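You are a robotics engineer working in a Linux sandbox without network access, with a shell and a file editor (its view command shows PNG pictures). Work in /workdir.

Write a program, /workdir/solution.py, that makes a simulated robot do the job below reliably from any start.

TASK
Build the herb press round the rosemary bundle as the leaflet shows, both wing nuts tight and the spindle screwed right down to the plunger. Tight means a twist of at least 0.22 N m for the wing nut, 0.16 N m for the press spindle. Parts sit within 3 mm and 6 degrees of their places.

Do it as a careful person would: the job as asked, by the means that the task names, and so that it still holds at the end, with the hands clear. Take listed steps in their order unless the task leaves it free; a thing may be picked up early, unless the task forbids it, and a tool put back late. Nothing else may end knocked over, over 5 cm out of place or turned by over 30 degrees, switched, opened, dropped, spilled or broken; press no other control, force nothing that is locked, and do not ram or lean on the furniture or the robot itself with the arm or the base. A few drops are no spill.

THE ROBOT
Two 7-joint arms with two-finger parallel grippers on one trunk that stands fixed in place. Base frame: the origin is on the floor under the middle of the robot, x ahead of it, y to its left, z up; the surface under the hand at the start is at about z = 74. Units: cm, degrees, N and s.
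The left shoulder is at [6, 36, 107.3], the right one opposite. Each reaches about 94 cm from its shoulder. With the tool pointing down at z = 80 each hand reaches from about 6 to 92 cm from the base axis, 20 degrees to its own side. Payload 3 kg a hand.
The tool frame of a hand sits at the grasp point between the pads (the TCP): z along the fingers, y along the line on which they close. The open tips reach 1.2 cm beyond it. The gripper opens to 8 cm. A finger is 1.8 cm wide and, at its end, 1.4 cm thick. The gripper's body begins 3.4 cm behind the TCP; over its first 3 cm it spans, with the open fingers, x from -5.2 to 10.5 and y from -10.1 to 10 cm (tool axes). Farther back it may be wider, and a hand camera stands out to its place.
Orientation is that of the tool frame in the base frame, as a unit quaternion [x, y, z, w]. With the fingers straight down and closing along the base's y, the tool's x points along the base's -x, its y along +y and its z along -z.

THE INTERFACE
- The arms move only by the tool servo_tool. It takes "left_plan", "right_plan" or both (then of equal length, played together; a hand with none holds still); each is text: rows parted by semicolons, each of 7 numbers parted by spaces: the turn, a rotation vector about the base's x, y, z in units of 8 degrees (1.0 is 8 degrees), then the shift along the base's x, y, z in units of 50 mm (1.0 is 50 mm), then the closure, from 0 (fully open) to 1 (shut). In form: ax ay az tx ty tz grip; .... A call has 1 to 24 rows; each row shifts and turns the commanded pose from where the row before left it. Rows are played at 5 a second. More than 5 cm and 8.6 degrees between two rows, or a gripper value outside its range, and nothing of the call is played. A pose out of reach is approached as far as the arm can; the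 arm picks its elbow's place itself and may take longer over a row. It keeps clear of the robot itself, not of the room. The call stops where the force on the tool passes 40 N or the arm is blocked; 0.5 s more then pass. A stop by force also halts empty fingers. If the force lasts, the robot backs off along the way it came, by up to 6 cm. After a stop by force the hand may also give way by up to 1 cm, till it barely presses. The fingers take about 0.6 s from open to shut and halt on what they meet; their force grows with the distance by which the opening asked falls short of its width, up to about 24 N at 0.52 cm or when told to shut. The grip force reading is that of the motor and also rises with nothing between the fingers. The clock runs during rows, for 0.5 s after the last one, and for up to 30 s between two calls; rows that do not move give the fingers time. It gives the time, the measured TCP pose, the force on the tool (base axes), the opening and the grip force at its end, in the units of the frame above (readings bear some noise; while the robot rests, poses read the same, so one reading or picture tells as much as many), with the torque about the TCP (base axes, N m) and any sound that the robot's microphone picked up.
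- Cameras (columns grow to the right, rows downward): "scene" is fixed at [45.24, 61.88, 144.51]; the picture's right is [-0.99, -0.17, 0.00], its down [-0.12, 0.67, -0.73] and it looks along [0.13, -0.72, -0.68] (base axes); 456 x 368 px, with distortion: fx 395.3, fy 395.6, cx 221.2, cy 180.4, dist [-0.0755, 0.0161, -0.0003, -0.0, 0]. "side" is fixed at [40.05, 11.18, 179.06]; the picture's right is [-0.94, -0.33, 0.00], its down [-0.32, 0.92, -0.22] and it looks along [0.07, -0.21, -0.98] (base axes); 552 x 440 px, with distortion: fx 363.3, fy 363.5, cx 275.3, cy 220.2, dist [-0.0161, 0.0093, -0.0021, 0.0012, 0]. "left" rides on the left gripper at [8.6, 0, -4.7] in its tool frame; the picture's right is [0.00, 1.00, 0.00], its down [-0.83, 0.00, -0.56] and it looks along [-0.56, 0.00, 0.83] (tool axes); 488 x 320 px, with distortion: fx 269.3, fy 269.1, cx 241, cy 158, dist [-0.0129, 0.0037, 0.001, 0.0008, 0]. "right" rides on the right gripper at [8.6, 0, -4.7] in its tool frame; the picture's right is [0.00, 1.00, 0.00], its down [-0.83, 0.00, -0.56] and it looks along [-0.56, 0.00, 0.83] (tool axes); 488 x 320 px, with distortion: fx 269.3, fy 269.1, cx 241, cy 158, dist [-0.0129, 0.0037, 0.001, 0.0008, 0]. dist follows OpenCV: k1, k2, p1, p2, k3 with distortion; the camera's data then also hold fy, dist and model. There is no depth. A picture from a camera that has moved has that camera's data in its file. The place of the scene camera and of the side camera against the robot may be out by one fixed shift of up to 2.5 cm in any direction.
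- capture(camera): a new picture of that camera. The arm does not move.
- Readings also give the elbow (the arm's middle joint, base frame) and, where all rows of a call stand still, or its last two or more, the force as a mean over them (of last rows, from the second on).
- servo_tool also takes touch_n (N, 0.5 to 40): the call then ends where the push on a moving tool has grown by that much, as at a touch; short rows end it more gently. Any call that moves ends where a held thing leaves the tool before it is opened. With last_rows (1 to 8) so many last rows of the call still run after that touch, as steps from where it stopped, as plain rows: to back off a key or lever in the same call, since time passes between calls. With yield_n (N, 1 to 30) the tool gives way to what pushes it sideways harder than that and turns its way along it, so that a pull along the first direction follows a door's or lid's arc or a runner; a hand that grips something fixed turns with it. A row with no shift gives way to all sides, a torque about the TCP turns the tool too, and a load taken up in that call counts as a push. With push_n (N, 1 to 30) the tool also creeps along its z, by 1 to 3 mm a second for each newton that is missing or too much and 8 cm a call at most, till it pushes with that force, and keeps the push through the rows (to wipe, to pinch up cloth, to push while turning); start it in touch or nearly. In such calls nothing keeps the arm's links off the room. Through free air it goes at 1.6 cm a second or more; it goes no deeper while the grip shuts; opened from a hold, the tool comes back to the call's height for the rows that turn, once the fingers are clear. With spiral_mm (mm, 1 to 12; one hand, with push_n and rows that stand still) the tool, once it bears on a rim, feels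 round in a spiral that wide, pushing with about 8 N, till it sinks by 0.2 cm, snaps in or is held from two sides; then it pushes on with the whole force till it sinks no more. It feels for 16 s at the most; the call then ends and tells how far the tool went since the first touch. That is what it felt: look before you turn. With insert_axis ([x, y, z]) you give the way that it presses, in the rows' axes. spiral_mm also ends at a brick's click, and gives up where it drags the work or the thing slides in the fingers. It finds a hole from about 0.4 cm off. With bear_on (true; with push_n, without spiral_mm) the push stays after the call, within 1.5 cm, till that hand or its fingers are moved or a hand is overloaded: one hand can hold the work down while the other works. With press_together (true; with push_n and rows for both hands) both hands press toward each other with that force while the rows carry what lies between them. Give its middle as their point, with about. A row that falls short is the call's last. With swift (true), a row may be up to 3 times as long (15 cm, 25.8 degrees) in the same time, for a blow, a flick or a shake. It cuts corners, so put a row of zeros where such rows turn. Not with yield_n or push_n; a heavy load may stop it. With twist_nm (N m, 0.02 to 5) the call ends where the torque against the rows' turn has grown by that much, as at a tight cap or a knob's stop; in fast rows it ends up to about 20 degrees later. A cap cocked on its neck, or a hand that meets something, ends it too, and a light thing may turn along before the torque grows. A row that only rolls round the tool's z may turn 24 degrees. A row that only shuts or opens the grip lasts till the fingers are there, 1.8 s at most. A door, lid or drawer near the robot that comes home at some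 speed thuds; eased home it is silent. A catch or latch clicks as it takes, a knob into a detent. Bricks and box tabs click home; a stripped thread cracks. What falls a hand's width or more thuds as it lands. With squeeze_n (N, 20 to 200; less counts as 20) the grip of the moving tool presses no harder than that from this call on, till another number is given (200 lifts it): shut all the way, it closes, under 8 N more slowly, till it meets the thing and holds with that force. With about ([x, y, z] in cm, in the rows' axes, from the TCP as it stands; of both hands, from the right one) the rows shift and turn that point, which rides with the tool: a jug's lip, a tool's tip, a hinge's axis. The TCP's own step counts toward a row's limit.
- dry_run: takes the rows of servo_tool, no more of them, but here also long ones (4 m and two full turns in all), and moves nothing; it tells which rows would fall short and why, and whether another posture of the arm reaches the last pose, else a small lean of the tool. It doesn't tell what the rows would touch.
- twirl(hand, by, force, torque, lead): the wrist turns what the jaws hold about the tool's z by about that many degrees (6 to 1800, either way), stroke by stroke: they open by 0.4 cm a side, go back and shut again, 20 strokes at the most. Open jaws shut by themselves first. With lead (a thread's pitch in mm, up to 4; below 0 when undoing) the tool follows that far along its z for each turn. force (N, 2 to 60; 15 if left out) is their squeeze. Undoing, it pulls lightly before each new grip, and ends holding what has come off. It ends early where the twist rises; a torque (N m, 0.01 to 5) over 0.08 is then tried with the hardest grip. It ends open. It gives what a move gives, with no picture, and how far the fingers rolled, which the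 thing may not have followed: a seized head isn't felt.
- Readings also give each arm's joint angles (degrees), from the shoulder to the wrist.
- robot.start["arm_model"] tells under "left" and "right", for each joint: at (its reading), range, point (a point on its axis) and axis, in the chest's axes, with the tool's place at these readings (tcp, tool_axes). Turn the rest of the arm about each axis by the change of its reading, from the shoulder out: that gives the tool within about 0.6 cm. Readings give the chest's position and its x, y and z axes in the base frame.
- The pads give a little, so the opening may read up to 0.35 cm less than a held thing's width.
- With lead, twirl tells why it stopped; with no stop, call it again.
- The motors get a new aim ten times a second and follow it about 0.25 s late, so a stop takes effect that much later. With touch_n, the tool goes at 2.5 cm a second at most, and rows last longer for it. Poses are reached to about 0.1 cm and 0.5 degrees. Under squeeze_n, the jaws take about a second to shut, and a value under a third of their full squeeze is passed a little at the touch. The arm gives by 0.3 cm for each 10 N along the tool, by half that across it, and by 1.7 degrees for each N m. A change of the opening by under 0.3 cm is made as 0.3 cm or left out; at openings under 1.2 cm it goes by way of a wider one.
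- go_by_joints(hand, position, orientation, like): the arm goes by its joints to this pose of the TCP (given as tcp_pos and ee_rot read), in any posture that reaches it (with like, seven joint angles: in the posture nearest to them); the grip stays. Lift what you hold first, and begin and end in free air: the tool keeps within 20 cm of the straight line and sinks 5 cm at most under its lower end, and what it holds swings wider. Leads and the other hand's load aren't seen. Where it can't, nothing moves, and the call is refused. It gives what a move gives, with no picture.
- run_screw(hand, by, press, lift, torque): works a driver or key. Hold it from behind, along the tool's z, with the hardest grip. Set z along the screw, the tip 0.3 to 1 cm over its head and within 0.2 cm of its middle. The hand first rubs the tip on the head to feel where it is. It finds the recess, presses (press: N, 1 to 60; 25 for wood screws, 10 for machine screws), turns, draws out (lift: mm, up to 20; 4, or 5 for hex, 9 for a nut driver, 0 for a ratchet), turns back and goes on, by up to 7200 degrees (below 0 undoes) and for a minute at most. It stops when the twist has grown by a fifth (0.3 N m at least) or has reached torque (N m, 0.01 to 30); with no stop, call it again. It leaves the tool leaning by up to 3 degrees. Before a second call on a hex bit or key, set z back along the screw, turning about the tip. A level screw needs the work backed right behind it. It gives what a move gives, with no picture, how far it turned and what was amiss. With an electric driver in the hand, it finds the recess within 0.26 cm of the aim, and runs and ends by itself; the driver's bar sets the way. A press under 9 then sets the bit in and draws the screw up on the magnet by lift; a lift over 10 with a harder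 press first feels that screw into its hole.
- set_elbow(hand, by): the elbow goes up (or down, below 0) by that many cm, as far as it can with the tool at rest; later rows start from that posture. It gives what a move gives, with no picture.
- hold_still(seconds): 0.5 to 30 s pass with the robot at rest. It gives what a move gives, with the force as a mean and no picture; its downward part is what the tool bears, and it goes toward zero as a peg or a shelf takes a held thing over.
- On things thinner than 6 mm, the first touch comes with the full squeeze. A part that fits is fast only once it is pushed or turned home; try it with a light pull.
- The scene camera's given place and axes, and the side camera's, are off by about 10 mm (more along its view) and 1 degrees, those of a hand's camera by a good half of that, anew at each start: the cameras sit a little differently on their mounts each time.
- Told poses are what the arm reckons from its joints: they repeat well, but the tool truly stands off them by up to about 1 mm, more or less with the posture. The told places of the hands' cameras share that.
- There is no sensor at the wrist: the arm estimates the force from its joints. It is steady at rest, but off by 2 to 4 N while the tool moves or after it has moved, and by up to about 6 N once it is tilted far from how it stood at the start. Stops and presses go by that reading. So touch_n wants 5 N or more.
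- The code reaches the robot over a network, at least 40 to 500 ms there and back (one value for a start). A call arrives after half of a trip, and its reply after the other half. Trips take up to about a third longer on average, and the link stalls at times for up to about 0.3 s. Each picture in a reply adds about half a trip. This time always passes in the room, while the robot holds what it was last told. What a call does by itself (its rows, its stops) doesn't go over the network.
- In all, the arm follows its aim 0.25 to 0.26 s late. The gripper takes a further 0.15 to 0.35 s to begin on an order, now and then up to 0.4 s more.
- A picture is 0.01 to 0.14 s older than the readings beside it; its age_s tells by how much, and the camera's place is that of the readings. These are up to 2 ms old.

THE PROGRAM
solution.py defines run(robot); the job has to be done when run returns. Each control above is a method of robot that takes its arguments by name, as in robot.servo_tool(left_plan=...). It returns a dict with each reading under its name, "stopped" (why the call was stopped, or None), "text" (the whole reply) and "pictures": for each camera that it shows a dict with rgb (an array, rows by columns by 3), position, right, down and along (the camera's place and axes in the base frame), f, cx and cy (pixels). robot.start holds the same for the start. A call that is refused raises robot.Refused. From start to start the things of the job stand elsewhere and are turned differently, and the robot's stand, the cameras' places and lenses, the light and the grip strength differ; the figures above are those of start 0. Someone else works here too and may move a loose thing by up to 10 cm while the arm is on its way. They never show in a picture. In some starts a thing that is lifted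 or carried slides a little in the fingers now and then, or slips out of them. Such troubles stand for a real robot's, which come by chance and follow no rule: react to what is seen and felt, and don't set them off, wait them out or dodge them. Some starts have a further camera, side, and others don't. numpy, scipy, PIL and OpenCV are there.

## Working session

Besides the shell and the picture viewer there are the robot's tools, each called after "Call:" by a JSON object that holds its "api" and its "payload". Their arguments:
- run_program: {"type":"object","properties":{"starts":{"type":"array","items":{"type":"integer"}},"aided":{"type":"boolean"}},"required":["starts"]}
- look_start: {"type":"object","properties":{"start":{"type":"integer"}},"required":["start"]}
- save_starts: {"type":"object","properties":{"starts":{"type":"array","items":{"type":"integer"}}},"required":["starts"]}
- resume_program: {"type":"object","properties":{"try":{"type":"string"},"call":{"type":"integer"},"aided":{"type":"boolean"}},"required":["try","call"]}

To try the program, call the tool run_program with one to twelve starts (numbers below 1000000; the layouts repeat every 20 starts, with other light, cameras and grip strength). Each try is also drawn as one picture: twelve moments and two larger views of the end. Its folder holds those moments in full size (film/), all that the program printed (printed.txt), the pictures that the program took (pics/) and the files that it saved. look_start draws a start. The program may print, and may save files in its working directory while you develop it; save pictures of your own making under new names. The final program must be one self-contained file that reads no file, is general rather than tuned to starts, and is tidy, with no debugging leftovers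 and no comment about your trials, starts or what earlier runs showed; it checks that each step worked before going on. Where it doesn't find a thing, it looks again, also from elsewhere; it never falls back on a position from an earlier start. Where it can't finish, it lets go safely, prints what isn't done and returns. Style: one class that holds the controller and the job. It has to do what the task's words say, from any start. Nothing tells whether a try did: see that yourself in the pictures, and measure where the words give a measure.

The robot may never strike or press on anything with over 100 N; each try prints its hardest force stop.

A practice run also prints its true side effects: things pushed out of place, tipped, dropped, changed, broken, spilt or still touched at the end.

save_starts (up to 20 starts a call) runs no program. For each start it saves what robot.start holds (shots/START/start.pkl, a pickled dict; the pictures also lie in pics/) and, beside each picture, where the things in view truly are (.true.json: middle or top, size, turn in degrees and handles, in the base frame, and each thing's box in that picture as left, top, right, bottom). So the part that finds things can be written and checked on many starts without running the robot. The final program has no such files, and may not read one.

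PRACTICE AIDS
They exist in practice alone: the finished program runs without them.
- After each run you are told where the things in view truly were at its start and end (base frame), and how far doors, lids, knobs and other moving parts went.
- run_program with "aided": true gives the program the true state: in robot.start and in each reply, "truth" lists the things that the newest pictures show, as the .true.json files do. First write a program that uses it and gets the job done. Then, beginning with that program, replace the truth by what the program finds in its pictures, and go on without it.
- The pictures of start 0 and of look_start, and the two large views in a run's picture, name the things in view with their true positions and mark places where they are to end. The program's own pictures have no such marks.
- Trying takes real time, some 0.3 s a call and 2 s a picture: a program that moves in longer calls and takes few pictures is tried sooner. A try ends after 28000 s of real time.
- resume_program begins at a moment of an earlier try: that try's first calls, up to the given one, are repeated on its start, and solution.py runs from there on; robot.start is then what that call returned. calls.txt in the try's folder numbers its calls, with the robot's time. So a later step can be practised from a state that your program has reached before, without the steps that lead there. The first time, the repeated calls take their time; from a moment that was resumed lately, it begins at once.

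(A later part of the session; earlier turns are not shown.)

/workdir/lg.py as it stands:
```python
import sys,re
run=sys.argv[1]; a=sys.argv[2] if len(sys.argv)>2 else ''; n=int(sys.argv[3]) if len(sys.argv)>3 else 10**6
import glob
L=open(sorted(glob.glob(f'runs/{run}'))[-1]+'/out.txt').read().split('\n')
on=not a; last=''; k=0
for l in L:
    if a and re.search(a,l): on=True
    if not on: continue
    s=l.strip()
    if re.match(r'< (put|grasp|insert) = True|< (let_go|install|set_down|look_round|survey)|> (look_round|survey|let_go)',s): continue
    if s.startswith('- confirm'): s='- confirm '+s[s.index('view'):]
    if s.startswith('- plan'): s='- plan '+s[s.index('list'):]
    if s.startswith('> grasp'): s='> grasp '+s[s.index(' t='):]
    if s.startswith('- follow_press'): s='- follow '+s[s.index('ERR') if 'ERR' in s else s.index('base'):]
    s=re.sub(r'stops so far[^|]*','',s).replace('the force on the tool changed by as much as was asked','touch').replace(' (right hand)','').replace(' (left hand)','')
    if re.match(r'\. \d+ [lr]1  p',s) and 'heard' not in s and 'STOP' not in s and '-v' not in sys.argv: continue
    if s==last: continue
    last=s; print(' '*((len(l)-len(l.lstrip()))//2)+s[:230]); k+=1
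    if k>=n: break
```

Call:
{"api": "run_program", "payload": {"starts": [101,103,107,108,109,110,112,113,117,119,5002,5011], "aided": true}}

```text
start 101: the program ran to its end; ended at 808 s after 433 calls; force stops 0; side effects: none; picture: runs/019_start101/film.png
truly, at the start (base frame, cm): press base middle [58.7, -4.3, 81.5], turned 26.0 degrees; drip pan middle [47.9, 17.8, 76.3], turned -180.0 degrees; drain disc middle [48.4, 32.4, 75.8], turned 139.0 degrees; sieve tube middle [69.6, 33.8, 77.8], turned 16.0 degrees; rosemary bundle middle [70.9, 23.8, 77.3], turned -93.0 degrees; red plunger middle [59.9, 18.6, 76.5], turned 42.0 degrees; wooden crossbar middle [51.7, -36.8, 75.7], turned -96.0 degrees; black sleeve middle [67.5, -26.9, 80.3], turned -91.0 degrees; black sleeve middle [67.3, -33.9, 80.3], turned -91.0 degrees; wing nut middle [58.9, -24.6, 75.6], turned -85.0 degrees; wing nut middle [60.7, -37.1, 75.6], turned -37.0 degrees; press spindle middle [71.1, -41.0, 76.4], turned 0.0 degrees; parts board middle [58.8, 31.5, 74.4], turned -94.0 degrees; parts board middle [60.3, -35.8, 76.1], turned -91.0 degrees
truly, at the end (base frame, cm): press base middle [58.7, -4.3, 81.5], turned 26.0 degrees; drip pan middle [58.7, -4.4, 77.2], turned 91.0 degrees; drain disc middle [58.7, -4.4, 77.0], turned -174.0 degrees; sieve tube middle [58.7, -4.3, 80.2], turned 44.0 degrees; rosemary bundle middle [58.8, -4.5, 79.7], turned -69.0 degrees; red plunger middle [58.8, -4.3, 83.9], turned 15.0 degrees; wooden crossbar middle [58.8, -4.3, 87.5], turned -153.0 degrees; black sleeve middle [51.8, -7.8, 81.1], turned -86.0 degrees; black sleeve middle [65.7, -0.9, 81.1], turned -87.0 degrees; wing nut middle [51.7, -7.8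, 89.1], turned 105.0 degrees; wing nut middle [62.9, -45.4, 75.9], turned 73.0 degrees; press spindle middle [70.6, -45.9, 76.4], turned 17.0 degrees; parts board middle [58.8, -44.3, 76.1], turned -73.0 degrees; parts board middle [58.7, 31.5, 74.4], turned -94.0 degrees
Stopped: no hand can get at the nut.
Not fitted: nut, spindle.
t 808.2 real 2079 MB 274

start 103: the program ran to its end; ended at 780 s after 548 calls; force stops 0; side effects: none; picture: runs/019_start103/film.png
truly, at the start (base frame, cm): press base middle [76.7, 2.9, 81.5], turned -10.0 degrees; drip pan middle [59.7, 23.2, 76.4], turned 114.0 degrees; drain disc middle [86.0, 33.1, 75.8], turned 88.0 degrees; sieve tube middle [75.1, 42.2, 77.8], turned 31.0 degrees; rosemary bundle middle [76.1, 29.1, 77.3], turned -55.0 degrees; red plunger middle [75.8, 19.2, 76.5], turned 97.0 degrees; wooden crossbar middle [69.4, -38.9, 75.7], turned -58.0 degrees; black sleeve middle [81.0, -17.8, 80.3], turned -92.0 degrees; black sleeve middle [80.7, -24.8, 80.3], turned -92.0 degrees; wing nut middle [70.1, -13.3, 75.6], turned -171.0 degrees; wing nut middle [72.8, -23.0, 75.6], turned -155.0 degrees; press spindle middle [85.0, -28.8, 76.4], turned 89.0 degrees; parts board middle [74.7, 31.9, 74.4], turned -96.0 degrees; parts board middle [73.6, -26.5, 76.1], turned -92.0 degrees
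truly, at the end (base frame, cm): press base middle [69.2, 0.3, 81.5], turned 8.0 degrees; drip pan middle [69.2, 0.4, 77.2], turned 156.0 degrees; drain disc middle [69.2, 0.4, 77.0], turned 133.0 degrees; sieve tube middle [69.2, 0.4, 80.2], turned 38.0 degrees; rosemary bundle middle [69.1, 0.6, 79.7], turned -30.0 degrees; red plunger middle [69.2, 0.4, 83.9], turned 133.0 degrees; wooden crossbar middle [69.1, 0.3, 87.5], turned -171.0 degrees; black sleeve middle [61.5, -0.8, 81.1], turned -90.0 degrees; black sleeve middle [76.9, 1.4, 81.1], turned -95.0 degrees; wing nut middle [70.1, -13.3, 75.6], turned -171.0 degrees; wing nut middle [75.6, -33.5, 79.4], turned 28.0 degrees; press spindle middle [85.0, -28.8, 76.4], turned 89.0 degrees; parts board middle [74.7, 31.9, 74.4], turned -96.0 degrees
Stopped: the nut won't go into its place.
Not fitted: nut, nut, spindle.
t 779.7 real 1680 MB 273

start 107: the program ran to its end; ended at 681 s after 432 calls; force stops 0; side effects: none; picture: runs/019_start107/film.png
truly, at the start (base frame, cm): press base middle [70.0, 1.5, 81.5], turned -156.0 degrees; drip pan middle [57.9, 27.9, 76.4], turned 33.0 degrees; drain disc middle [77.0, 35.9, 75.8], turned 119.0 degrees; sieve tube middle [83.6, 24.0, 77.8], turned 109.0 degrees; rosemary bundle middle [73.5, 24.4, 77.3], turned 87.0 degrees; red plunger middle [74.2, 18.5, 76.5], turned -91.0 degrees; wooden crossbar middle [59.4, -30.6, 75.7], turned 98.0 degrees; black sleeve middle [76.9, -16.3, 80.3], turned -84.0 degrees; black sleeve middle [77.7, -23.2, 80.3], turned -84.0 degrees; wing nut middle [65.5, -12.7, 75.6], turned -63.0 degrees; wing nut middle [68.6, -18.9, 75.6], turned 124.0 degrees; press spindle middle [76.8, -37.0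, 76.4], turned 126.0 degrees; parts board middle [70.9, -25.9, 76.1], turned -84.0 degrees; parts board middle [71.3, 27.5, 74.4], turned -91.0 degrees
truly, at the end (base frame, cm): press base middle [66.9, -1.4, 81.5], turned -165.0 degrees; drip pan middle [66.8, -1.4, 77.2], turned 84.0 degrees; drain disc middle [66.9, -1.3, 77.0], turned 156.0 degrees; sieve tube middle [66.9, -1.3, 80.2], turned 141.0 degrees; rosemary bundle middle [67.0, -1.3, 79.7], turned 110.0 degrees; red plunger middle [66.8, -1.2, 83.9], turned -39.0 degrees; wooden crossbar middle [66.8, -1.4, 87.5], turned 14.0 degrees; black sleeve middle [74.4, 0.6, 81.1], turned -91.0 degrees; black sleeve middle [59.3, -3.3, 81.1], turned -90.0 degrees; wing nut middle [65.5, -12.6, 75.5], turned -60.0 degrees; wing nut middle [70.7, -18.7, 75.6], turned -115.0 degrees; press spindle middle [76.8, -37.1, 76.4], turned 126.0 degrees; parts board middle [71.3, 27.5, 74.4], turned -91.0 degrees; parts board middle [71.0, -26.0, 76.1], turned -84.0 degrees
Stopped: the nut won't go into its place.
Not fitted: nut, nut, spindle.
t 681.3 real 1629 MB 296

start 108: the program ran to its end; ended at 1637 s after 899 calls; force stops 0; side effects: none; picture: runs/019_start108/film.png
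truly, at the start (base frame, cm): press base middle [62.9, -7.2, 81.5], turned 143.0 degrees; drip pan middle [61.3, 20.4, 76.4], turned 158.0 degrees; drain disc middle [74.8, 29.7, 75.8], turned -2.0 degrees; sieve tube middle [53.6, 35.9, 77.8], turned 94.0 degrees; rosemary bundle middle [71.6, 17.5, 77.3], turned 15.0 degrees; red plunger middle [64.8, 9.4, 76.5], turned -8.0 degrees; wooden crossbar middle [80.1, -42.0, 75.7], turned -69.0 degrees; black sleeve middle [70.8, -30.0, 80.3], turned -84.0 degrees; black sleeve middle [71.6, -36.9, 80.3], turned -84.0 degrees; wing nut middle [51.6, -31.6, 75.6], turned -86.0 degrees; wing nut middle [61.1, -46.4, 75.6], turned 7.0 degrees; press spindle middle [71.0, -49.5, 76.4], turned 127.0 degrees; parts board middle [64.6, 22.2, 74.4], turned -100.0 degrees; parts board middle [64.9, -39.7, 76.1], turned -84.0 degrees; leaflet middle [94.8, -6.7, 87.3], turned -91.0 degrees
truly, at the end (base frame, cm): press base middle [62.7, -8.6, 81.5], turned -152.0 degrees; drip pan middle [62.7, -8.6, 77.2], turned -126.0 degrees; drain disc middle [62.7, -8.7, 77.0], turned 56.0 degrees; sieve tube middle [62.7, -8.7, 80.2], turned 86.0 degrees; red plunger middle [62.7, -8.6, 83.9], turned 63.0 degrees; wooden crossbar middle [62.7, -8.5, 87.5], turned 28.0 degrees; black sleeve middle [69.6, -5.0, 81.1], turned -11.0 degrees; black sleeve middle [55.8, -12.2, 81.1], turned -19.0 degrees; wing nut middle [69.6, -4.9, 89.1], turned 161.0 degrees; wing nut middle [55.8, -12.2, 89.1], turned 175.0 degrees; press spindle middle [62.7, -8.5, 89.8], turned -175.0 degrees; parts board middle [64.9, -39.7, 76.1], turned -84.0 degrees; folded teal t-shirt middle [70.3, 64.6, 76.9], turned -89.0 degrees; folded grey t-shirt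 middle [72.0, 65.1, 74.9], turned -91.0 degrees; parts board middle [64.6, 22.2, 74.4], turned -100.0 degrees
Stopped: the spindle won't go into its place.
Not fitted: spindle.
t 1636.5 real 4480 MB 282

start 109: the program ran to its end; ended at 1158 s after 583 calls; force stops 0; side effects: none; picture: runs/019_start109/film.png
truly, at the start (base frame, cm): press base middle [54.9, -4.1, 81.5], turned -156.0 degrees; drip pan middle [61.8, 15.9, 76.4], turned -178.0 degrees; drain disc middle [71.7, 31.7, 75.8], turned -24.0 degrees; sieve tube middle [66.6, 42.7, 77.5], turned -143.0 degrees; rosemary bundle middle [64.3, 26.7, 77.3], turned -88.0 degrees; red plunger middle [71.5, 22.7, 76.5], turned -168.0 degrees; wooden crossbar middle [50.6, -28.2, 75.7], turned -97.0 degrees; black sleeve middle [68.6, -23.6, 80.3], turned -92.0 degrees; black sleeve middle [68.4, -30.6, 80.3], turned -92.0 degrees; wing nut middle [57.2, -20.4, 75.6], turned 17.0 degrees; wing nut middle [61.9, -36.8, 75.6], turned -136.0 degrees; press spindle middle [68.6, -40.0, 76.4], turned -89.0 degrees; parts board middle [61.4, -32.5, 76.1], turned -92.0 degrees; parts board middle [61.3, 27.6, 74.4], turned -88.0 degrees
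truly, at the end (base frame, cm): press base middle [54.8, -4.2, 81.5], turned -156.0 degrees; drip pan middle [54.8, -4.2, 77.2], turned 134.0 degrees; drain disc middle [54.8, -4.2, 77.0], turned -46.0 degrees; sieve tube middle [54.8, -4.2, 80.2], turned -131.0 degrees; rosemary bundle middle [54.7, -4.2, 79.7], turned -58.0 degrees; red plunger middle [54.8, -4.1, 83.9], turned -132.0 degrees; wooden crossbar middle [54.7, -4.2, 87.5], turned -156.0 degrees; black sleeve middle [47.7, -7.4, 81.1], turned -86.0 degrees; black sleeve middle [62.0, -1.0, 81.1], turned -94.0 degrees; wing nut middle [47.7, -7.3, 89.1], turned 98.0 degrees; wing nut middle [61.9, -1.0, 89.1], turned 99.0 degrees; press spindle middle [55.7, -13.5, 78.1], turned 45.0 degrees; parts board middle [61.4, -32.4, 76.1], turned -92.0 degrees; parts board middle [61.3, 27.6, 74.4], turned -88.0 degrees; folded teal t-shirt middle [65.3, 69.6, 76.9], turned -89.0 degrees; folded grey t-shirt middle [67.0, 70.1, 74.9], turned -91.0 degrees
Stopped: no hand can get at the spindle.
Not fitted: spindle.
t 1157.5 real 2831 MB 449

start 110: the program ran to its end; ended at 630 s after 321 calls; force stops 0; side effects: none; picture: runs/019_start110/film.png
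truly, at the start (base frame, cm): press base middle [81.1, -12.3, 81.5], turned -16.0 degrees; drip pan middle [60.4, 3.5, 76.4], turned -9.0 degrees; drain disc middle [82.7, 23.8, 75.8], turned -108.0 degrees; sieve tube middle [72.2, 26.3, 77.8], turned -169.0 degrees; rosemary bundle middle [77.7, 9.7, 77.3], turned 92.0 degrees; red plunger middle [84.1, 4.2, 76.5], turned 149.0 degrees; wooden crossbar middle [65.9, -38.3, 75.7], turned -89.0 degrees; black sleeve middle [83.8, -30.1, 80.3], turned -89.0 degrees; black sleeve middle [83.9, -37.1, 80.3], turned -89.0 degrees; wing nut middle [79.1, -31.2, 75.6], turned -142.0 degrees; wing nut middle [78.3, -35.7, 75.6], turned 174.0 degrees; press spindle middle [85.4, -42.9, 76.4], turned 143.0 degrees
truly, at the end (base frame, cm): press base middle [69.3, -13.6, 81.5], turned -31.0 degrees; drip pan middle [69.2, -13.6, 77.2], turned 36.0 degrees; drain disc middle [69.3, -13.7, 77.0], turned 106.0 degrees; sieve tube middle [69.3, -13.7, 80.2], turned -179.0 degrees; rosemary bundle middle [69.3, -13.9, 79.7], turned 69.0 degrees; red plunger middle [69.2, -13.7, 83.9], turned 166.0 degrees; wooden crossbar middle [69.3, -13.6, 87.5], turned -32.0 degrees; black sleeve middle [76.0, -17.7, 81.1], turned -90.0 degrees; black sleeve middle [62.7, -9.5, 81.1], turned -82.0 degrees; wing nut middle [76.5, -36.0, 75.6], turned -129.0 degrees; wing nut middle [81.6, -46.6, 76.1], turned 30.0 degrees; press spindle middle [84.9, -46.8, 76.3], turned -143.0 degrees; parts board middle [76.3, -44.1, 76.1], turned -77.0 degrees
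Stopped: no hand can get at the nut.
Not fitted: nut, nut, spindle.
t 629.3 real 1460 MB 273

start 112: the program ran to its end; ended at 1017 s after 532 calls; force stops 0; side effects: none; picture: runs/019_start112/film.png
truly, at the start (base frame, cm): press base middle [70.9, -12.3, 81.5], turned 165.0 degrees; drip pan middle [55.3, 11.2, 76.4], turned 95.0 degrees; drain disc middle [72.6, 30.0, 75.8], turned 137.0 degrees; sieve tube middle [66.2, 5.9, 77.8], turned -154.0 degrees; rosemary bundle middle [76.9, 19.2, 77.3], turned 71.0 degrees; red plunger middle [84.5, 13.7, 76.5], turned 76.0 degrees; wooden crossbar middle [59.9, -41.8, 75.7], turned -95.0 degrees; black sleeve middle [78.5, -35.4, 80.3], turned -95.0 degrees; black sleeve middle [77.9, -42.4, 80.3], turned -95.0 degrees; wing nut middle [72.1, -36.6, 75.6], turned 16.0 degrees; wing nut middle [67.6, -47.8, 75.6], turned 135.0 degrees; press spindle middle [75.2, -57.7, 75.9], turned -90.0 degrees; parts board middle [70.7, -43.8, 76.1], turned -95.0 degrees; parts board middle [69.8, 18.5, 74.4], turned -84.0 degrees
truly, at the end (base frame, cm): press base middle [69.1, -10.2, 81.5], turned 158.0 degrees; drip pan middle [69.0, -10.2, 77.2], turned 125.0 degrees; drain disc middle [69.1, -10.2, 77.0], turned 129.0 degrees; sieve tube middle [69.1, -10.1, 80.2], turned -141.0 degrees; rosemary bundle middle [69.1, -10.2, 79.7], turned 68.0 degrees; red plunger middle [69.0, -10.0, 83.9], turned 19.0 degrees; wooden crossbar middle [69.1, -10.2, 87.5], turned -23.0 degrees; black sleeve middle [61.9, -7.3, 81.1], turned -99.0 degrees; black sleeve middle [76.3, -13.2, 81.1], turned -101.0 degrees; wing nut middle [61.8, -7.3, 89.1], turned 82.0 degrees; wing nut middle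 [76.3, -13.2, 89.1], turned 97.0 degrees; press spindle middle [69.1, -10.2, 89.8], turned -97.0 degrees; parts board middle [70.8, -43.6, 76.1], turned -95.0 degrees; folded teal t-shirt middle [75.3, 59.6, 76.9], turned -89.0 degrees; folded grey t-shirt middle [77.0, 60.1, 74.9], turned -91.0 degrees
The press is built, with both wing nuts and the spindle tight.
t 1017.0 real 2847 MB 305

start 113: the program ran to its end; ended at 881 s after 484 calls; force stops 0; side effects: none; picture: runs/019_start113/film.png
truly, at the start (base frame, cm): press base middle [55.3, 9.6, 81.5], turned -129.0 degrees; drip pan middle [50.7, 34.7, 76.4], turned -88.0 degrees; drain disc middle [52.0, 46.3, 75.8], turned -170.0 degrees; sieve tube middle [63.0, 50.6, 77.8], turned -157.0 degrees; rosemary bundle middle [69.4, 41.7, 77.3], turned -138.0 degrees; red plunger middle [68.2, 30.6, 76.5], turned -47.0 degrees; wooden crossbar middle [51.1, -20.0, 75.7], turned 83.0 degrees; black sleeve middle [65.4, -8.9, 80.3], turned -85.0 degrees; black sleeve middle [66.0, -15.9, 80.3], turned -85.0 degrees; wing nut middle [59.1, -9.2, 75.6], turned -26.0 degrees; wing nut middle [60.1, -19.5, 75.6], turned 21.0 degrees; press spindle middle [69.6, -21.6, 76.4], turned 119.0 degrees; parts board middle [59.1, -18.5, 76.1], turned -85.0 degrees; parts board middle [58.4, 41.1, 74.4], turned -88.0 degrees; leaflet middle [90.3, 3.2, 87.3], turned -85.0 degrees
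truly, at the end (base frame, cm): press base middle [55.3, 9.6, 81.5], turned -129.0 degrees; drip pan middle [55.3, 9.6, 77.2], turned -154.0 degrees; drain disc middle [55.3, 9.6, 77.0], turned 108.0 degrees; sieve tube middle [55.3, 9.6, 80.2], turned 149.0 degrees; rosemary bundle middle [55.3, 9.6, 79.7], turned 169.0 degrees; red plunger middle [55.3, 9.7, 83.9], turned -92.0 degrees; wooden crossbar middle [55.4, 9.6, 87.5], turned 51.0 degrees; black sleeve middle [60.2, 15.6, 81.1], turned -92.0 degrees; black sleeve middle [50.4, 3.4, 81.1], turned -89.0 degrees; wing nut middle [50.4, 3.5, 89.1], turned 125.0 degrees; wing nut middle [60.2, 15.7, 89.1], turned 118.0 degrees; press spindle middle [55.4, 9.6, 89.8], turned -175.0 degrees; parts board middle [58.4, 41.0, 74.4], turned -88.0 degrees; parts board middle [59.1, -18.5, 76.1], turned -85.0 degrees
The press is built, with both wing nuts and the spindle tight.
t 881.1 real 2631 MB 284

start 117: the program ran to its end; ended at 967 s after 500 calls; force stops 0; side effects: none; picture: runs/019_start117/film.png
truly, at the start (base frame, cm): press base middle [60.1, 10.7, 81.5], turned -11.0 degrees; drip pan middle [58.8, 29.8, 76.4], turned -84.0 degrees; drain disc middle [73.7, 49.7, 75.8], turned -110.0 degrees; sieve tube middle [57.2, 43.0, 77.8], turned 116.0 degrees; rosemary bundle middle [71.3, 38.7, 77.3], turned -39.0 degrees; red plunger middle [79.2, 36.0, 76.5], turned -127.0 degrees; wooden crossbar middle [55.8, -21.3, 75.7], turned -91.0 degrees; black sleeve middle [73.9, -13.7, 80.3], turned -91.0 degrees; black sleeve middle [73.8, -20.7, 80.3], turned -91.0 degrees; wing nut middle [61.5, -19.0, 75.6], turned -143.0 degrees; wing nut middle [60.9, -24.1, 75.6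], turned -68.0 degrees; press spindle middle [62.0, -32.1, 76.4], turned 92.0 degrees; parts board middle [66.8, -22.5, 76.1], turned -91.0 degrees; parts board middle [65.5, 40.0, 74.4], turned -84.0 degrees
truly, at the end (base frame, cm): press base middle [60.1, 10.7, 81.5], turned -11.0 degrees; drip pan middle [60.2, 10.7, 77.2], turned -25.0 degrees; drain disc middle [60.2, 10.8, 77.0], turned -96.0 degrees; sieve tube middle [60.2, 10.8, 80.2], turned 97.0 degrees; rosemary bundle middle [60.2, 10.8, 79.7], turned -47.0 degrees; red plunger middle [60.2, 10.9, 83.9], turned 175.0 degrees; wooden crossbar middle [60.2, 10.7, 87.5], turned -10.0 degrees; black sleeve middle [67.8, 9.3, 81.1], turned -94.0 degrees; black sleeve middle [52.4, 12.1, 81.1], turned -89.0 degrees; wing nut middle [52.4, 12.1, 89.1], turned 127.0 degrees; wing nut middle [67.8, 9.2, 89.1], turned 122.0 degrees; press spindle middle [60.2, 10.7, 89.8], turned -111.0 degrees; parts board middle [65.5, 40.0, 74.4], turned -84.0 degrees; parts board middle [66.8, -22.5, 76.1], turned -91.0 degrees
The press is built, with both wing nuts and the spindle tight.
t 967.4 real 2917 MB 293

start 119: the program ran to its end; ended at 272 s after 161 calls; force stops 0; side effects: none; picture: runs/019_start119/film.png
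truly, at the start (base frame, cm): press base middle [69.2, 9.0, 81.5], turned 0.0 degrees; drip pan middle [62.1, 25.7, 76.4], turned -59.0 degrees; drain disc middle [50.1, 48.5, 75.8], turned 41.0 degrees; sieve tube middle [59.6, 51.5, 77.5], turned -11.0 degrees; rosemary bundle middle [66.4, 40.6, 77.3], turned -164.0 degrees; red plunger middle [76.4, 31.0, 76.5], turned 42.0 degrees; wooden crossbar middle [50.5, -11.4, 75.7], turned -116.0 degrees; black sleeve middle [72.4, -12.1, 80.3], turned -90.0 degrees; black sleeve middle [72.4, -19.1, 80.3], turned -90.0 degrees; wing nut middle [62.0, -6.3, 74.8], turned -145.0 degrees; wing nut middle [60.1, -22.8, 75.6], turned -2.0 degrees; press spindle middle [64.5, -34.7, 75.9], turned -25.0 degrees; parts board middle [64.6, 36.3, 74.4], turned -91.0 degrees; parts board middle [65.4, -21.1, 76.1], turned -90.0 degrees
truly, at the end (base frame, cm): press base middle [62.9, 7.8, 81.5], turned -13.0 degrees; drip pan middle [62.9, 7.9, 77.2], turned -24.0 degrees; drain disc middle [62.9, 8.0, 77.0], turned 10.0 degrees; sieve tube middle [62.9, 8.0, 80.2], turned -68.0 degrees; rosemary bundle middle [62.9, 8.0, 79.7], turned -175.0 degrees; red plunger middle [62.9, 8.0, 83.9], turned -3.0 degrees; wooden crossbar middle [50.5, -11.4, 75.7], turned -116.0 degrees; black sleeve middle [72.4, -12.1, 80.3], turned -90.0 degrees; black sleeve middle [55.3, 9.7, 81.1], turned -86.0 degrees; wing nut middle [62.0, -6.3, 74.8], turned -145.0 degrees; wing nut middle [60.1, -22.8, 75.6], turned -2.0 degrees; press spindle middle [64.5, -34.7, 75.9], turned -25.0 degrees; parts board middle [64.6, 36.3, 74.4], turned -91.0 degrees; parts board middle [65.4, -21.1, 76.1], turned -90.0 degrees
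Stopped: no hand can get at the sleeve.
Not fitted: sleeve, sleeve, crossbar, nut, nut, spindle.
t 272.1 real 771 MB 262

start 5002: the program ran to its end; ended at 436 s after 192 calls; force stops 0; side effects: none; picture: runs/019_start5002/film.png
truly, at the start (base frame, cm): press base middle [59.2, 6.9, 81.5], turned -162.0 degrees; drip pan middle [41.6, 32.2, 76.4], turned 89.0 degrees; drain disc middle [61.1, 45.4, 75.8], turned 11.0 degrees; sieve tube middle [52.5, 36.2, 77.8], turned -72.0 degrees; rosemary bundle middle [61.4, 36.2, 77.3], turned -134.0 degrees; red plunger middle [61.3, 27.1, 76.5], turned 116.0 degrees; wooden crossbar middle [44.9, -23.6, 75.7], turned 104.0 degrees; black sleeve middle [63.3, -22.2, 80.3], turned -99.0 degrees; black sleeve middle [62.2, -29.1, 80.3], turned -99.0 degrees; wing nut middle [54.5, -18.2, 75.6], turned -127.0 degrees; wing nut middle [56.0, -29.5, 75.6], turned -130.0 degrees; press spindle middle [72.4, -31.3, 75.9], turned 174.0 degrees; parts board middle [51.7, 36.3, 74.4], turned -90.0 degrees; parts board middle [55.0, -30.0, 76.1], turned -99.0 degrees
truly, at the end (base frame, cm): press base middle [59.2, 6.9, 81.5], turned -162.0 degrees; drip pan middle [41.6, 32.2, 76.4], turned 89.0 degrees; drain disc middle [61.1, 45.4, 75.8], turned 11.0 degrees; sieve tube middle [52.5, 36.2, 77.8], turned -72.0 degrees; rosemary bundle middle [61.4, 36.2, 77.3], turned -134.0 degrees; red plunger middle [61.3, 27.1, 76.5], turned 116.0 degrees; wooden crossbar middle [59.2, 6.8, 87.5], turned 18.0 degrees; black sleeve middle [66.6, 9.3, 81.1], turned -98.0 degrees; black sleeve middle [51.8, 4.4, 81.1], turned -108.0 degrees; wing nut middle [54.3, -18.4, 75.6], turned -127.0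 degrees; wing nut middle [55.8, -29.7, 75.6], turned -130.0 degrees; press spindle middle [59.2, 6.8, 92.3], turned 112.0 degrees; parts board middle [51.7, 36.3, 74.4], turned -90.0 degrees; parts board middle [55.0, -30.0, 76.1], turned -99.0 degrees; folded teal t-shirt middle [60.4, 74.6, 76.9], turned -89.0 degrees; folded grey t-shirt middle [62.1, 75.1, 74.9], turned -91.0 degrees
Stopped: experiment over.
Not fitted: spindle.
t 435.8 real 1381 MB 240

start 5011: the program ran to its end; ended at 425 s after 220 calls; force stops 0; side effects: none; picture: runs/019_start5011/film.png
truly, at the start (base frame, cm): press base middle [63.8, 2.8, 81.5], turned -89.0 degrees; drip pan middle [45.1, 26.7, 76.4], turned -115.0 degrees; drain disc middle [60.1, 26.6, 75.8], turned -75.0 degrees; sieve tube middle [66.2, 45.3, 77.8], turned 89.0 degrees; rosemary bundle middle [69.1, 28.7, 77.3], turned -15.0 degrees; red plunger middle [72.6, 17.8, 76.2], turned 137.0 degrees; wooden crossbar middle [46.8, -37.0, 75.7], turned 130.0 degrees; black sleeve middle [65.8, -20.6, 80.3], turned -87.0 degrees; black sleeve middle [66.2, -27.6, 80.3], turned -87.0 degrees; wing nut middle [53.6, -23.5, 75.6], turned 167.0 degrees; wing nut middle [59.4, -30.7, 75.6], turned 148.0 degrees; press spindle middle [69.7, -35.3, 76.4], turned 118.0 degrees; parts board middle [57.7, 32.8, 74.4], turned -92.0 degrees; parts board middle [59.4, -30.0, 76.1], turned -87.0 degrees
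truly, at the end (base frame, cm): press base middle [63.8, 2.8, 81.5], turned -89.0 degrees; drip pan middle [45.1, 26.7, 76.4], turned -115.0 degrees; drain disc middle [60.1, 26.6, 75.8], turned -75.0 degrees; sieve tube middle [66.2, 45.3, 77.8], turned 89.0 degrees; rosemary bundle middle [69.1, 28.7, 77.3], turned -15.0 degrees; red plunger middle [72.6, 17.8, 76.2], turned 137.0 degrees; wooden crossbar middle [63.9, 2.9, 87.5], turned 91.0 degrees; black sleeve middle [63.9, -5.0, 81.1], turned -86.0 degrees; black sleeve middle [63.7, 10.6, 81.1], turned -83.0 degrees; wing nut middle [53.6, -23.5, 75.6], turned 167.0 degrees; wing nut middle [59.4, -30.7, 75.6], turned 148.0 degrees; press spindle middle [63.9, 2.9, 92.3], turned 15.0 degrees; parts board middle [57.7, 32.8, 74.4], turned -92.0 degrees; parts board middle [59.4, -30.0, 76.1], turned -87.0 degrees; folded teal t-shirt middle [65.4, 74.6, 76.9], turned -89.0 degrees; folded grey t-shirt middle [67.1, 75.1, 74.9], turned -91.0 degrees
Stopped: experiment over.
Not fitted: spindle.
t 424.9 real 1295 MB 266
```

```bash
cd /workdir; grep -h EXP runs/019_start5002/out.txt runs/019_start5011/out.txt | cut -c1-520
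```

```text
  EXP nominal [59.10 6.88 92.97] z now 92.94 spindle-bar [-0.2 0.1 5.0] tilt 4 bar [59.3, 6.9, 87.5]
  EXP touch 0 0 [0.08 0.06 -0.03] spindle-bar [-0.1 0.1 5.0] tilt 4 bar [59.2, 6.9, 87.5]
  EXP touch 0.15 0 [0.08 -0.13 -0.16] spindle-bar [0.0 -0.1 4.9] tilt 4 bar [59.2, 6.9, 87.5]
  EXP touch 0.25 0 [0.16 -0.29 -0.16] spindle-bar [0.0 -0.3 4.9] tilt 4 bar [59.2, 6.9, 87.5]
  EXP touch 0.35 0 [0.16 -0.18 -0.19] spindle-bar [0.0 -0.1 4.7] tilt 1 bar [59.2, 6.8, 87.6]
  EXP touch 0.5 0 [0.27 -0.28 -0.03] spindle-bar [0.1 -0.2 4.8] tilt 3 bar [59.2, 6.8, 87.7]
  EXP touch -0.2 0 [-0.17 0.27 -0.10] spindle-bar [-0.1 0.3 4.8] tilt 4 bar [59.1, 6.8, 87.6]
  EXP touch -0.35 0 [-0.50 0.29 0.01] spindle-bar [-0.7 0.2 5.0] tilt 4 bar [59.3, 6.9, 87.5]
  EXP touch 0 0.15 [0.17 0.10 -0.12] spindle-bar [0.0 0.0 4.9] tilt 4 bar [59.3, 6.9, 87.5]
  EXP touch 0 0.25 [0.18 0.14 -0.11] spindle-bar [0.0 0.1 4.9] tilt 4 bar [59.3, 6.9, 87.5]
  EXP touch 0 0.35 [0.21 0.25 -0.12] spindle-bar [0.1 0.2 4.9] tilt 4 bar [59.3, 6.9, 87.5]
  EXP touch 0 -0.25 [-0.12 -0.19 -0.02] spindle-bar [-0.3 -0.3 5.0] tilt 4 bar [59.3, 6.9, 87.5]
  EXP spiral 0 0 [-0.08 0.58 -0.29] spindle-bar [-0.1 0.5 4.7] tilt 6 bar [59.2, 6.9, 87.6] 351.2 ["right joints allow a turn about the tool's z of: [160.0, -160.0]", 'the right tool went since the first touch: [-0.13, 0.51, -0.11]']
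  EXP spiral 0.3 0 [0.02 0.21 -0.44] spindle-bar [-0.1 0.2 4.8] tilt 3 bar [59.2, 6.9, 87.5] 374.3 ["right joints allow a turn about the tool's z of: [160.0, -160.0]", 'the right tool went since the first touch: [-0.14, 0.35, -0.14]']
  EXP spiral 0 0.35 [-0.16 0.63 -0.54] spindle-bar [-0.2 0.6 4.7] tilt 7 bar [59.2, 6.9, 87.6] 397.0 ["right joints allow a turn about the tool's z of: [160.0, -160.0]", 'the right tool went since the first touch: [-0.37, 0.45, -0.12]']
  EXP spiral -0.3 -0.25 [0.01 0.48 -0.54] spindle-bar [-0.2 0.5 4.7] tilt 6 bar [59.3, 6.9, 87.6] 408.5 ["right joints allow a turn about the tool's z of: [170.0, -150.0]", 'the right tool went since the first touch: [0.24, 0.32, -0.24]', 'stopped in row 3 (right hand): it sank and bears again, or is held from two sides; the commanded pose is now the measured one']
  EXP last 0 0.25 spindle-bar [0.0 0.2 4.7] tilt 3 bar [59.3, 6.9, 87.7]
  EXP released spindle-bar [0.0 0.0 4.8] tilt 0 bar [59.2, 6.8, 87.5]
  EXP nominal [63.26 3.38 92.96] z now 93.03 spindle-bar [-0.2 0.4 5.0] tilt 5 bar [63.9, 2.7, 87.5]
  EXP touch 0 0 [0.06 -0.00 0.07] spindle-bar [-0.1 0.4 5.0] tilt 5 bar [63.9, 2.7, 87.5]
  EXP touch 0.15 0 [0.06 -0.13 0.06] spindle-bar [-0.1 0.3 5.0] tilt 5 bar [63.9, 2.7, 87.5]
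  EXP touch 0.25 0 [0.32 -0.07 0.04] spindle-bar [0.1 0.2 5.0] tilt 6 bar [63.9, 2.8, 87.5]
  EXP touch 0.35 0 [0.28 -0.20 -0.16] spindle-bar [0.2 0.0 4.8] tilt 2 bar [63.8, 2.9, 87.5]
  EXP touch 0.5 0 [0.41 -0.26 -0.11] spindle-bar [0.2 0.1 4.7] tilt 2 bar [63.9, 2.8, 87.6]
  EXP touch -0.2 0 [-0.05 -0.04 0.20] spindle-bar [-0.1 0.2 4.8] tilt 3 bar [63.8, 2.9, 87.9]
  EXP touch -0.35 0 [-0.31 0.17 0.54] spindle-bar [-0.4 0.4 4.8] tilt 6 bar [63.8, 2.9, 88.2]
  EXP touch 0 0.15 [-0.09 0.11 0.45] spindle-bar [-0.2 0.3 4.8] tilt 5 bar [63.8, 2.9, 88.1]
  EXP touch 0 0.25 [0.12 0.10 0.35] spindle-bar [-0.1 0.3 4.8] tilt 4 bar [63.9, 2.9, 88.0]
  EXP touch 0 0.35 [0.22 0.67 0.06] spindle-bar [0.0 1.0 5.0] tilt 3 bar [63.9, 2.8, 87.5]
  EXP touch 0 -0.25 [-0.13 -0.28 -0.10] spindle-bar [-0.3 0.0 4.9] tilt 3 bar [63.9, 2.8, 87.5]
  EXP spiral 0 0 [-0.03 -0.37 -0.21] spindle-bar [-0.1 0.0 4.8] tilt 1 bar [63.8, 2.7, 87.5] 352.5 ["right joints allow a turn about the tool's z of: [160.0, -160.0]", 'the right tool went since the first touch: [0.0, -0.38, -0.1]', 'stopped in row 3 (right hand): it sank and bears again, or is held from two sides; the commanded pose is now the measured one']
  EXP spiral 0.3 0 [-0.01 -0.21 -0.31] spindle-bar [-0.1 0.0 4.8] tilt 0 bar [63.8, 2.9, 87.5] 374.4 ["right joints allow a turn about the tool's z of: [160.0, -160.0]", 'the right tool went since the first touch: [-0.3, 0.0, -0.1]']
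  EXP spiral 0 0.35 [-0.07 -0.39 -0.27] spindle-bar [-0.1 0.0 4.8] tilt 2 bar [63.8, 2.7, 87.5] 387.3 ["right joints allow a turn about the tool's z of: [160.0, -160.0]", 'the right tool went since the first touch: [-0.23, -0.49, -0.47]', 'stopped in row 3 (right hand): it sank and bears again, or is held from two sides; the commanded pose is now the measured one']
  EXP spiral -0.3 -0.25 [-0.02 -0.39 -0.32] spindle-bar [-0.1 0.0 4.8] tilt 0 bar [63.8, 2.7, 87.5] 399.5 ["right joints allow a turn about the tool's z of: [160.0, -160.0]", 'the right tool went since the first touch: [0.16, -0.22, -0.19]', 'stopped in row 3 (right hand): it sank and bears again, or is held from two sides; the commanded pose is now the measured one']
  EXP last 0.25 0 spindle-bar [0.1 0.0 4.8] tilt 1 bar [63.9, 2.9, 87.5]
  EXP released spindle-bar [0.0 0.0 4.8] tilt 0 bar [63.9, 2.9, 87.5]
```

```bash
cd /workdir && cat > lq.sh <<'EOF'
#!/bin/bash
# lq.sh RUN FROM-regex N : terse log
python lg.py "$1" "$2" 100000 | grep -vE '^ *- (stroke|follow|lower)|twist_nm.*q7=[-0-9.]+ *$|> (insert|look_closer)|< look_closer|touch_n.*q7=[-0-9.]+ *$|- plan list[0-9]+ = None' | sed -E 's/ r=[0-9]+//; s/stopped in row [0-9]+: //; s/; the commanded pose is now the measured one//; s/ x \[[^]]*\]//' | uniq | head -${3:-80} | cut -c1-${4:-190}
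EOF
chmod +x lq.sh; ./lq.sh 019_start119 'install sleeve' 40
```

```text
> install sleeve [72.40 -19.16 80.28] tilt 0.0 sc 1.31 ERR [0.00 -0.06 -0.02] ttilt 0 yaw -11/-90 on base [-7.8 0.0 1.6] t=229.5 n=138
 - plan list89 = way(r [72.4 -19.2 84.0] lean 0 roll 5 str 60 glean 0 at [0.0 0.0 9.2] cost 0.6)
 > grasp  t=234.5 n=141
  - confirm view40 = True sleeve [72.41 -19.17 80.22] tilt 0.0 sc 1.31 ERR [0.01 -0.07 -0.08] ttilt 0 yaw -18/-90 rate 1.31
  . 146 r1 {'squeeze_n': 200} p=[72.44, -19.18, 83.9] F=[-1.1, 0.0, -1.3] M=-0.01 w=1.87 g=26.3 q7=-19.0
 - measure_load view41 = True sleeve [72.45 -19.16 86.25] tilt 0.2 sc 1.31 ERR [0.05 0.04 -0.15] ttilt 0 yaw -18/-90 held [0.00 0.00 9.20] ax [-0.00 -0.00 -1.00] 1.41 []
 > put on base [-7.8 0.0 1.6] t=245.9 n=148
  - measure_load view42 = True sleeve [55.39 9.86 96.99] tilt 0.4 sc 1.31 ERR [-0.01 -0.04 -0.11] ttilt 0 yaw -14/-86 held [0.00 0.00 9.20] ax [-0.00 -0.00 -1.00] 1.41 []
  - confirm view43 = True sleeve [55.51 9.98 80.61] tilt 0.0 sc 1.31 ERR [0.21 0.28 -0.49] ttilt 0 yaw -27/-86 rate 1.08
Traceback (most recent call last):
 File "solution.py", line 1620, in g
  try: return f(self)
        ~^^^^^^
 File "solution.py", line 1512, in build
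  self.install(max(loose, key=lambda part: part.score + 0.2 * part.pose[2, 2]), target)
  ~~~~~~~~~~~~^^^^^^^^^^^^^^^^^^^^^^^^^^^^^^^^^^^^^^^^^^^^^^^^^^^^^^^^^^^^^^^^^^^^^^^^^
 File "solution.py", line 1568, in g
  try: r=f(self,*a,**k)
     ~^^^^^^^^^^^^^
 File "solution.py", line 1386, in install
  self.carry(part, target)
  ~~~~~~~~~~^^^^^^^^^^^^^^
 File "solution.py", line 1369, in carry
  raise RuntimeError(f"no hand can get at the {part.kind}")
RuntimeError: no hand can get at the sleeve

end 272.1 real 771 ['sleeve', 'sleeve', 'crossbar', 'nut', 'nut', 'spindle']
```

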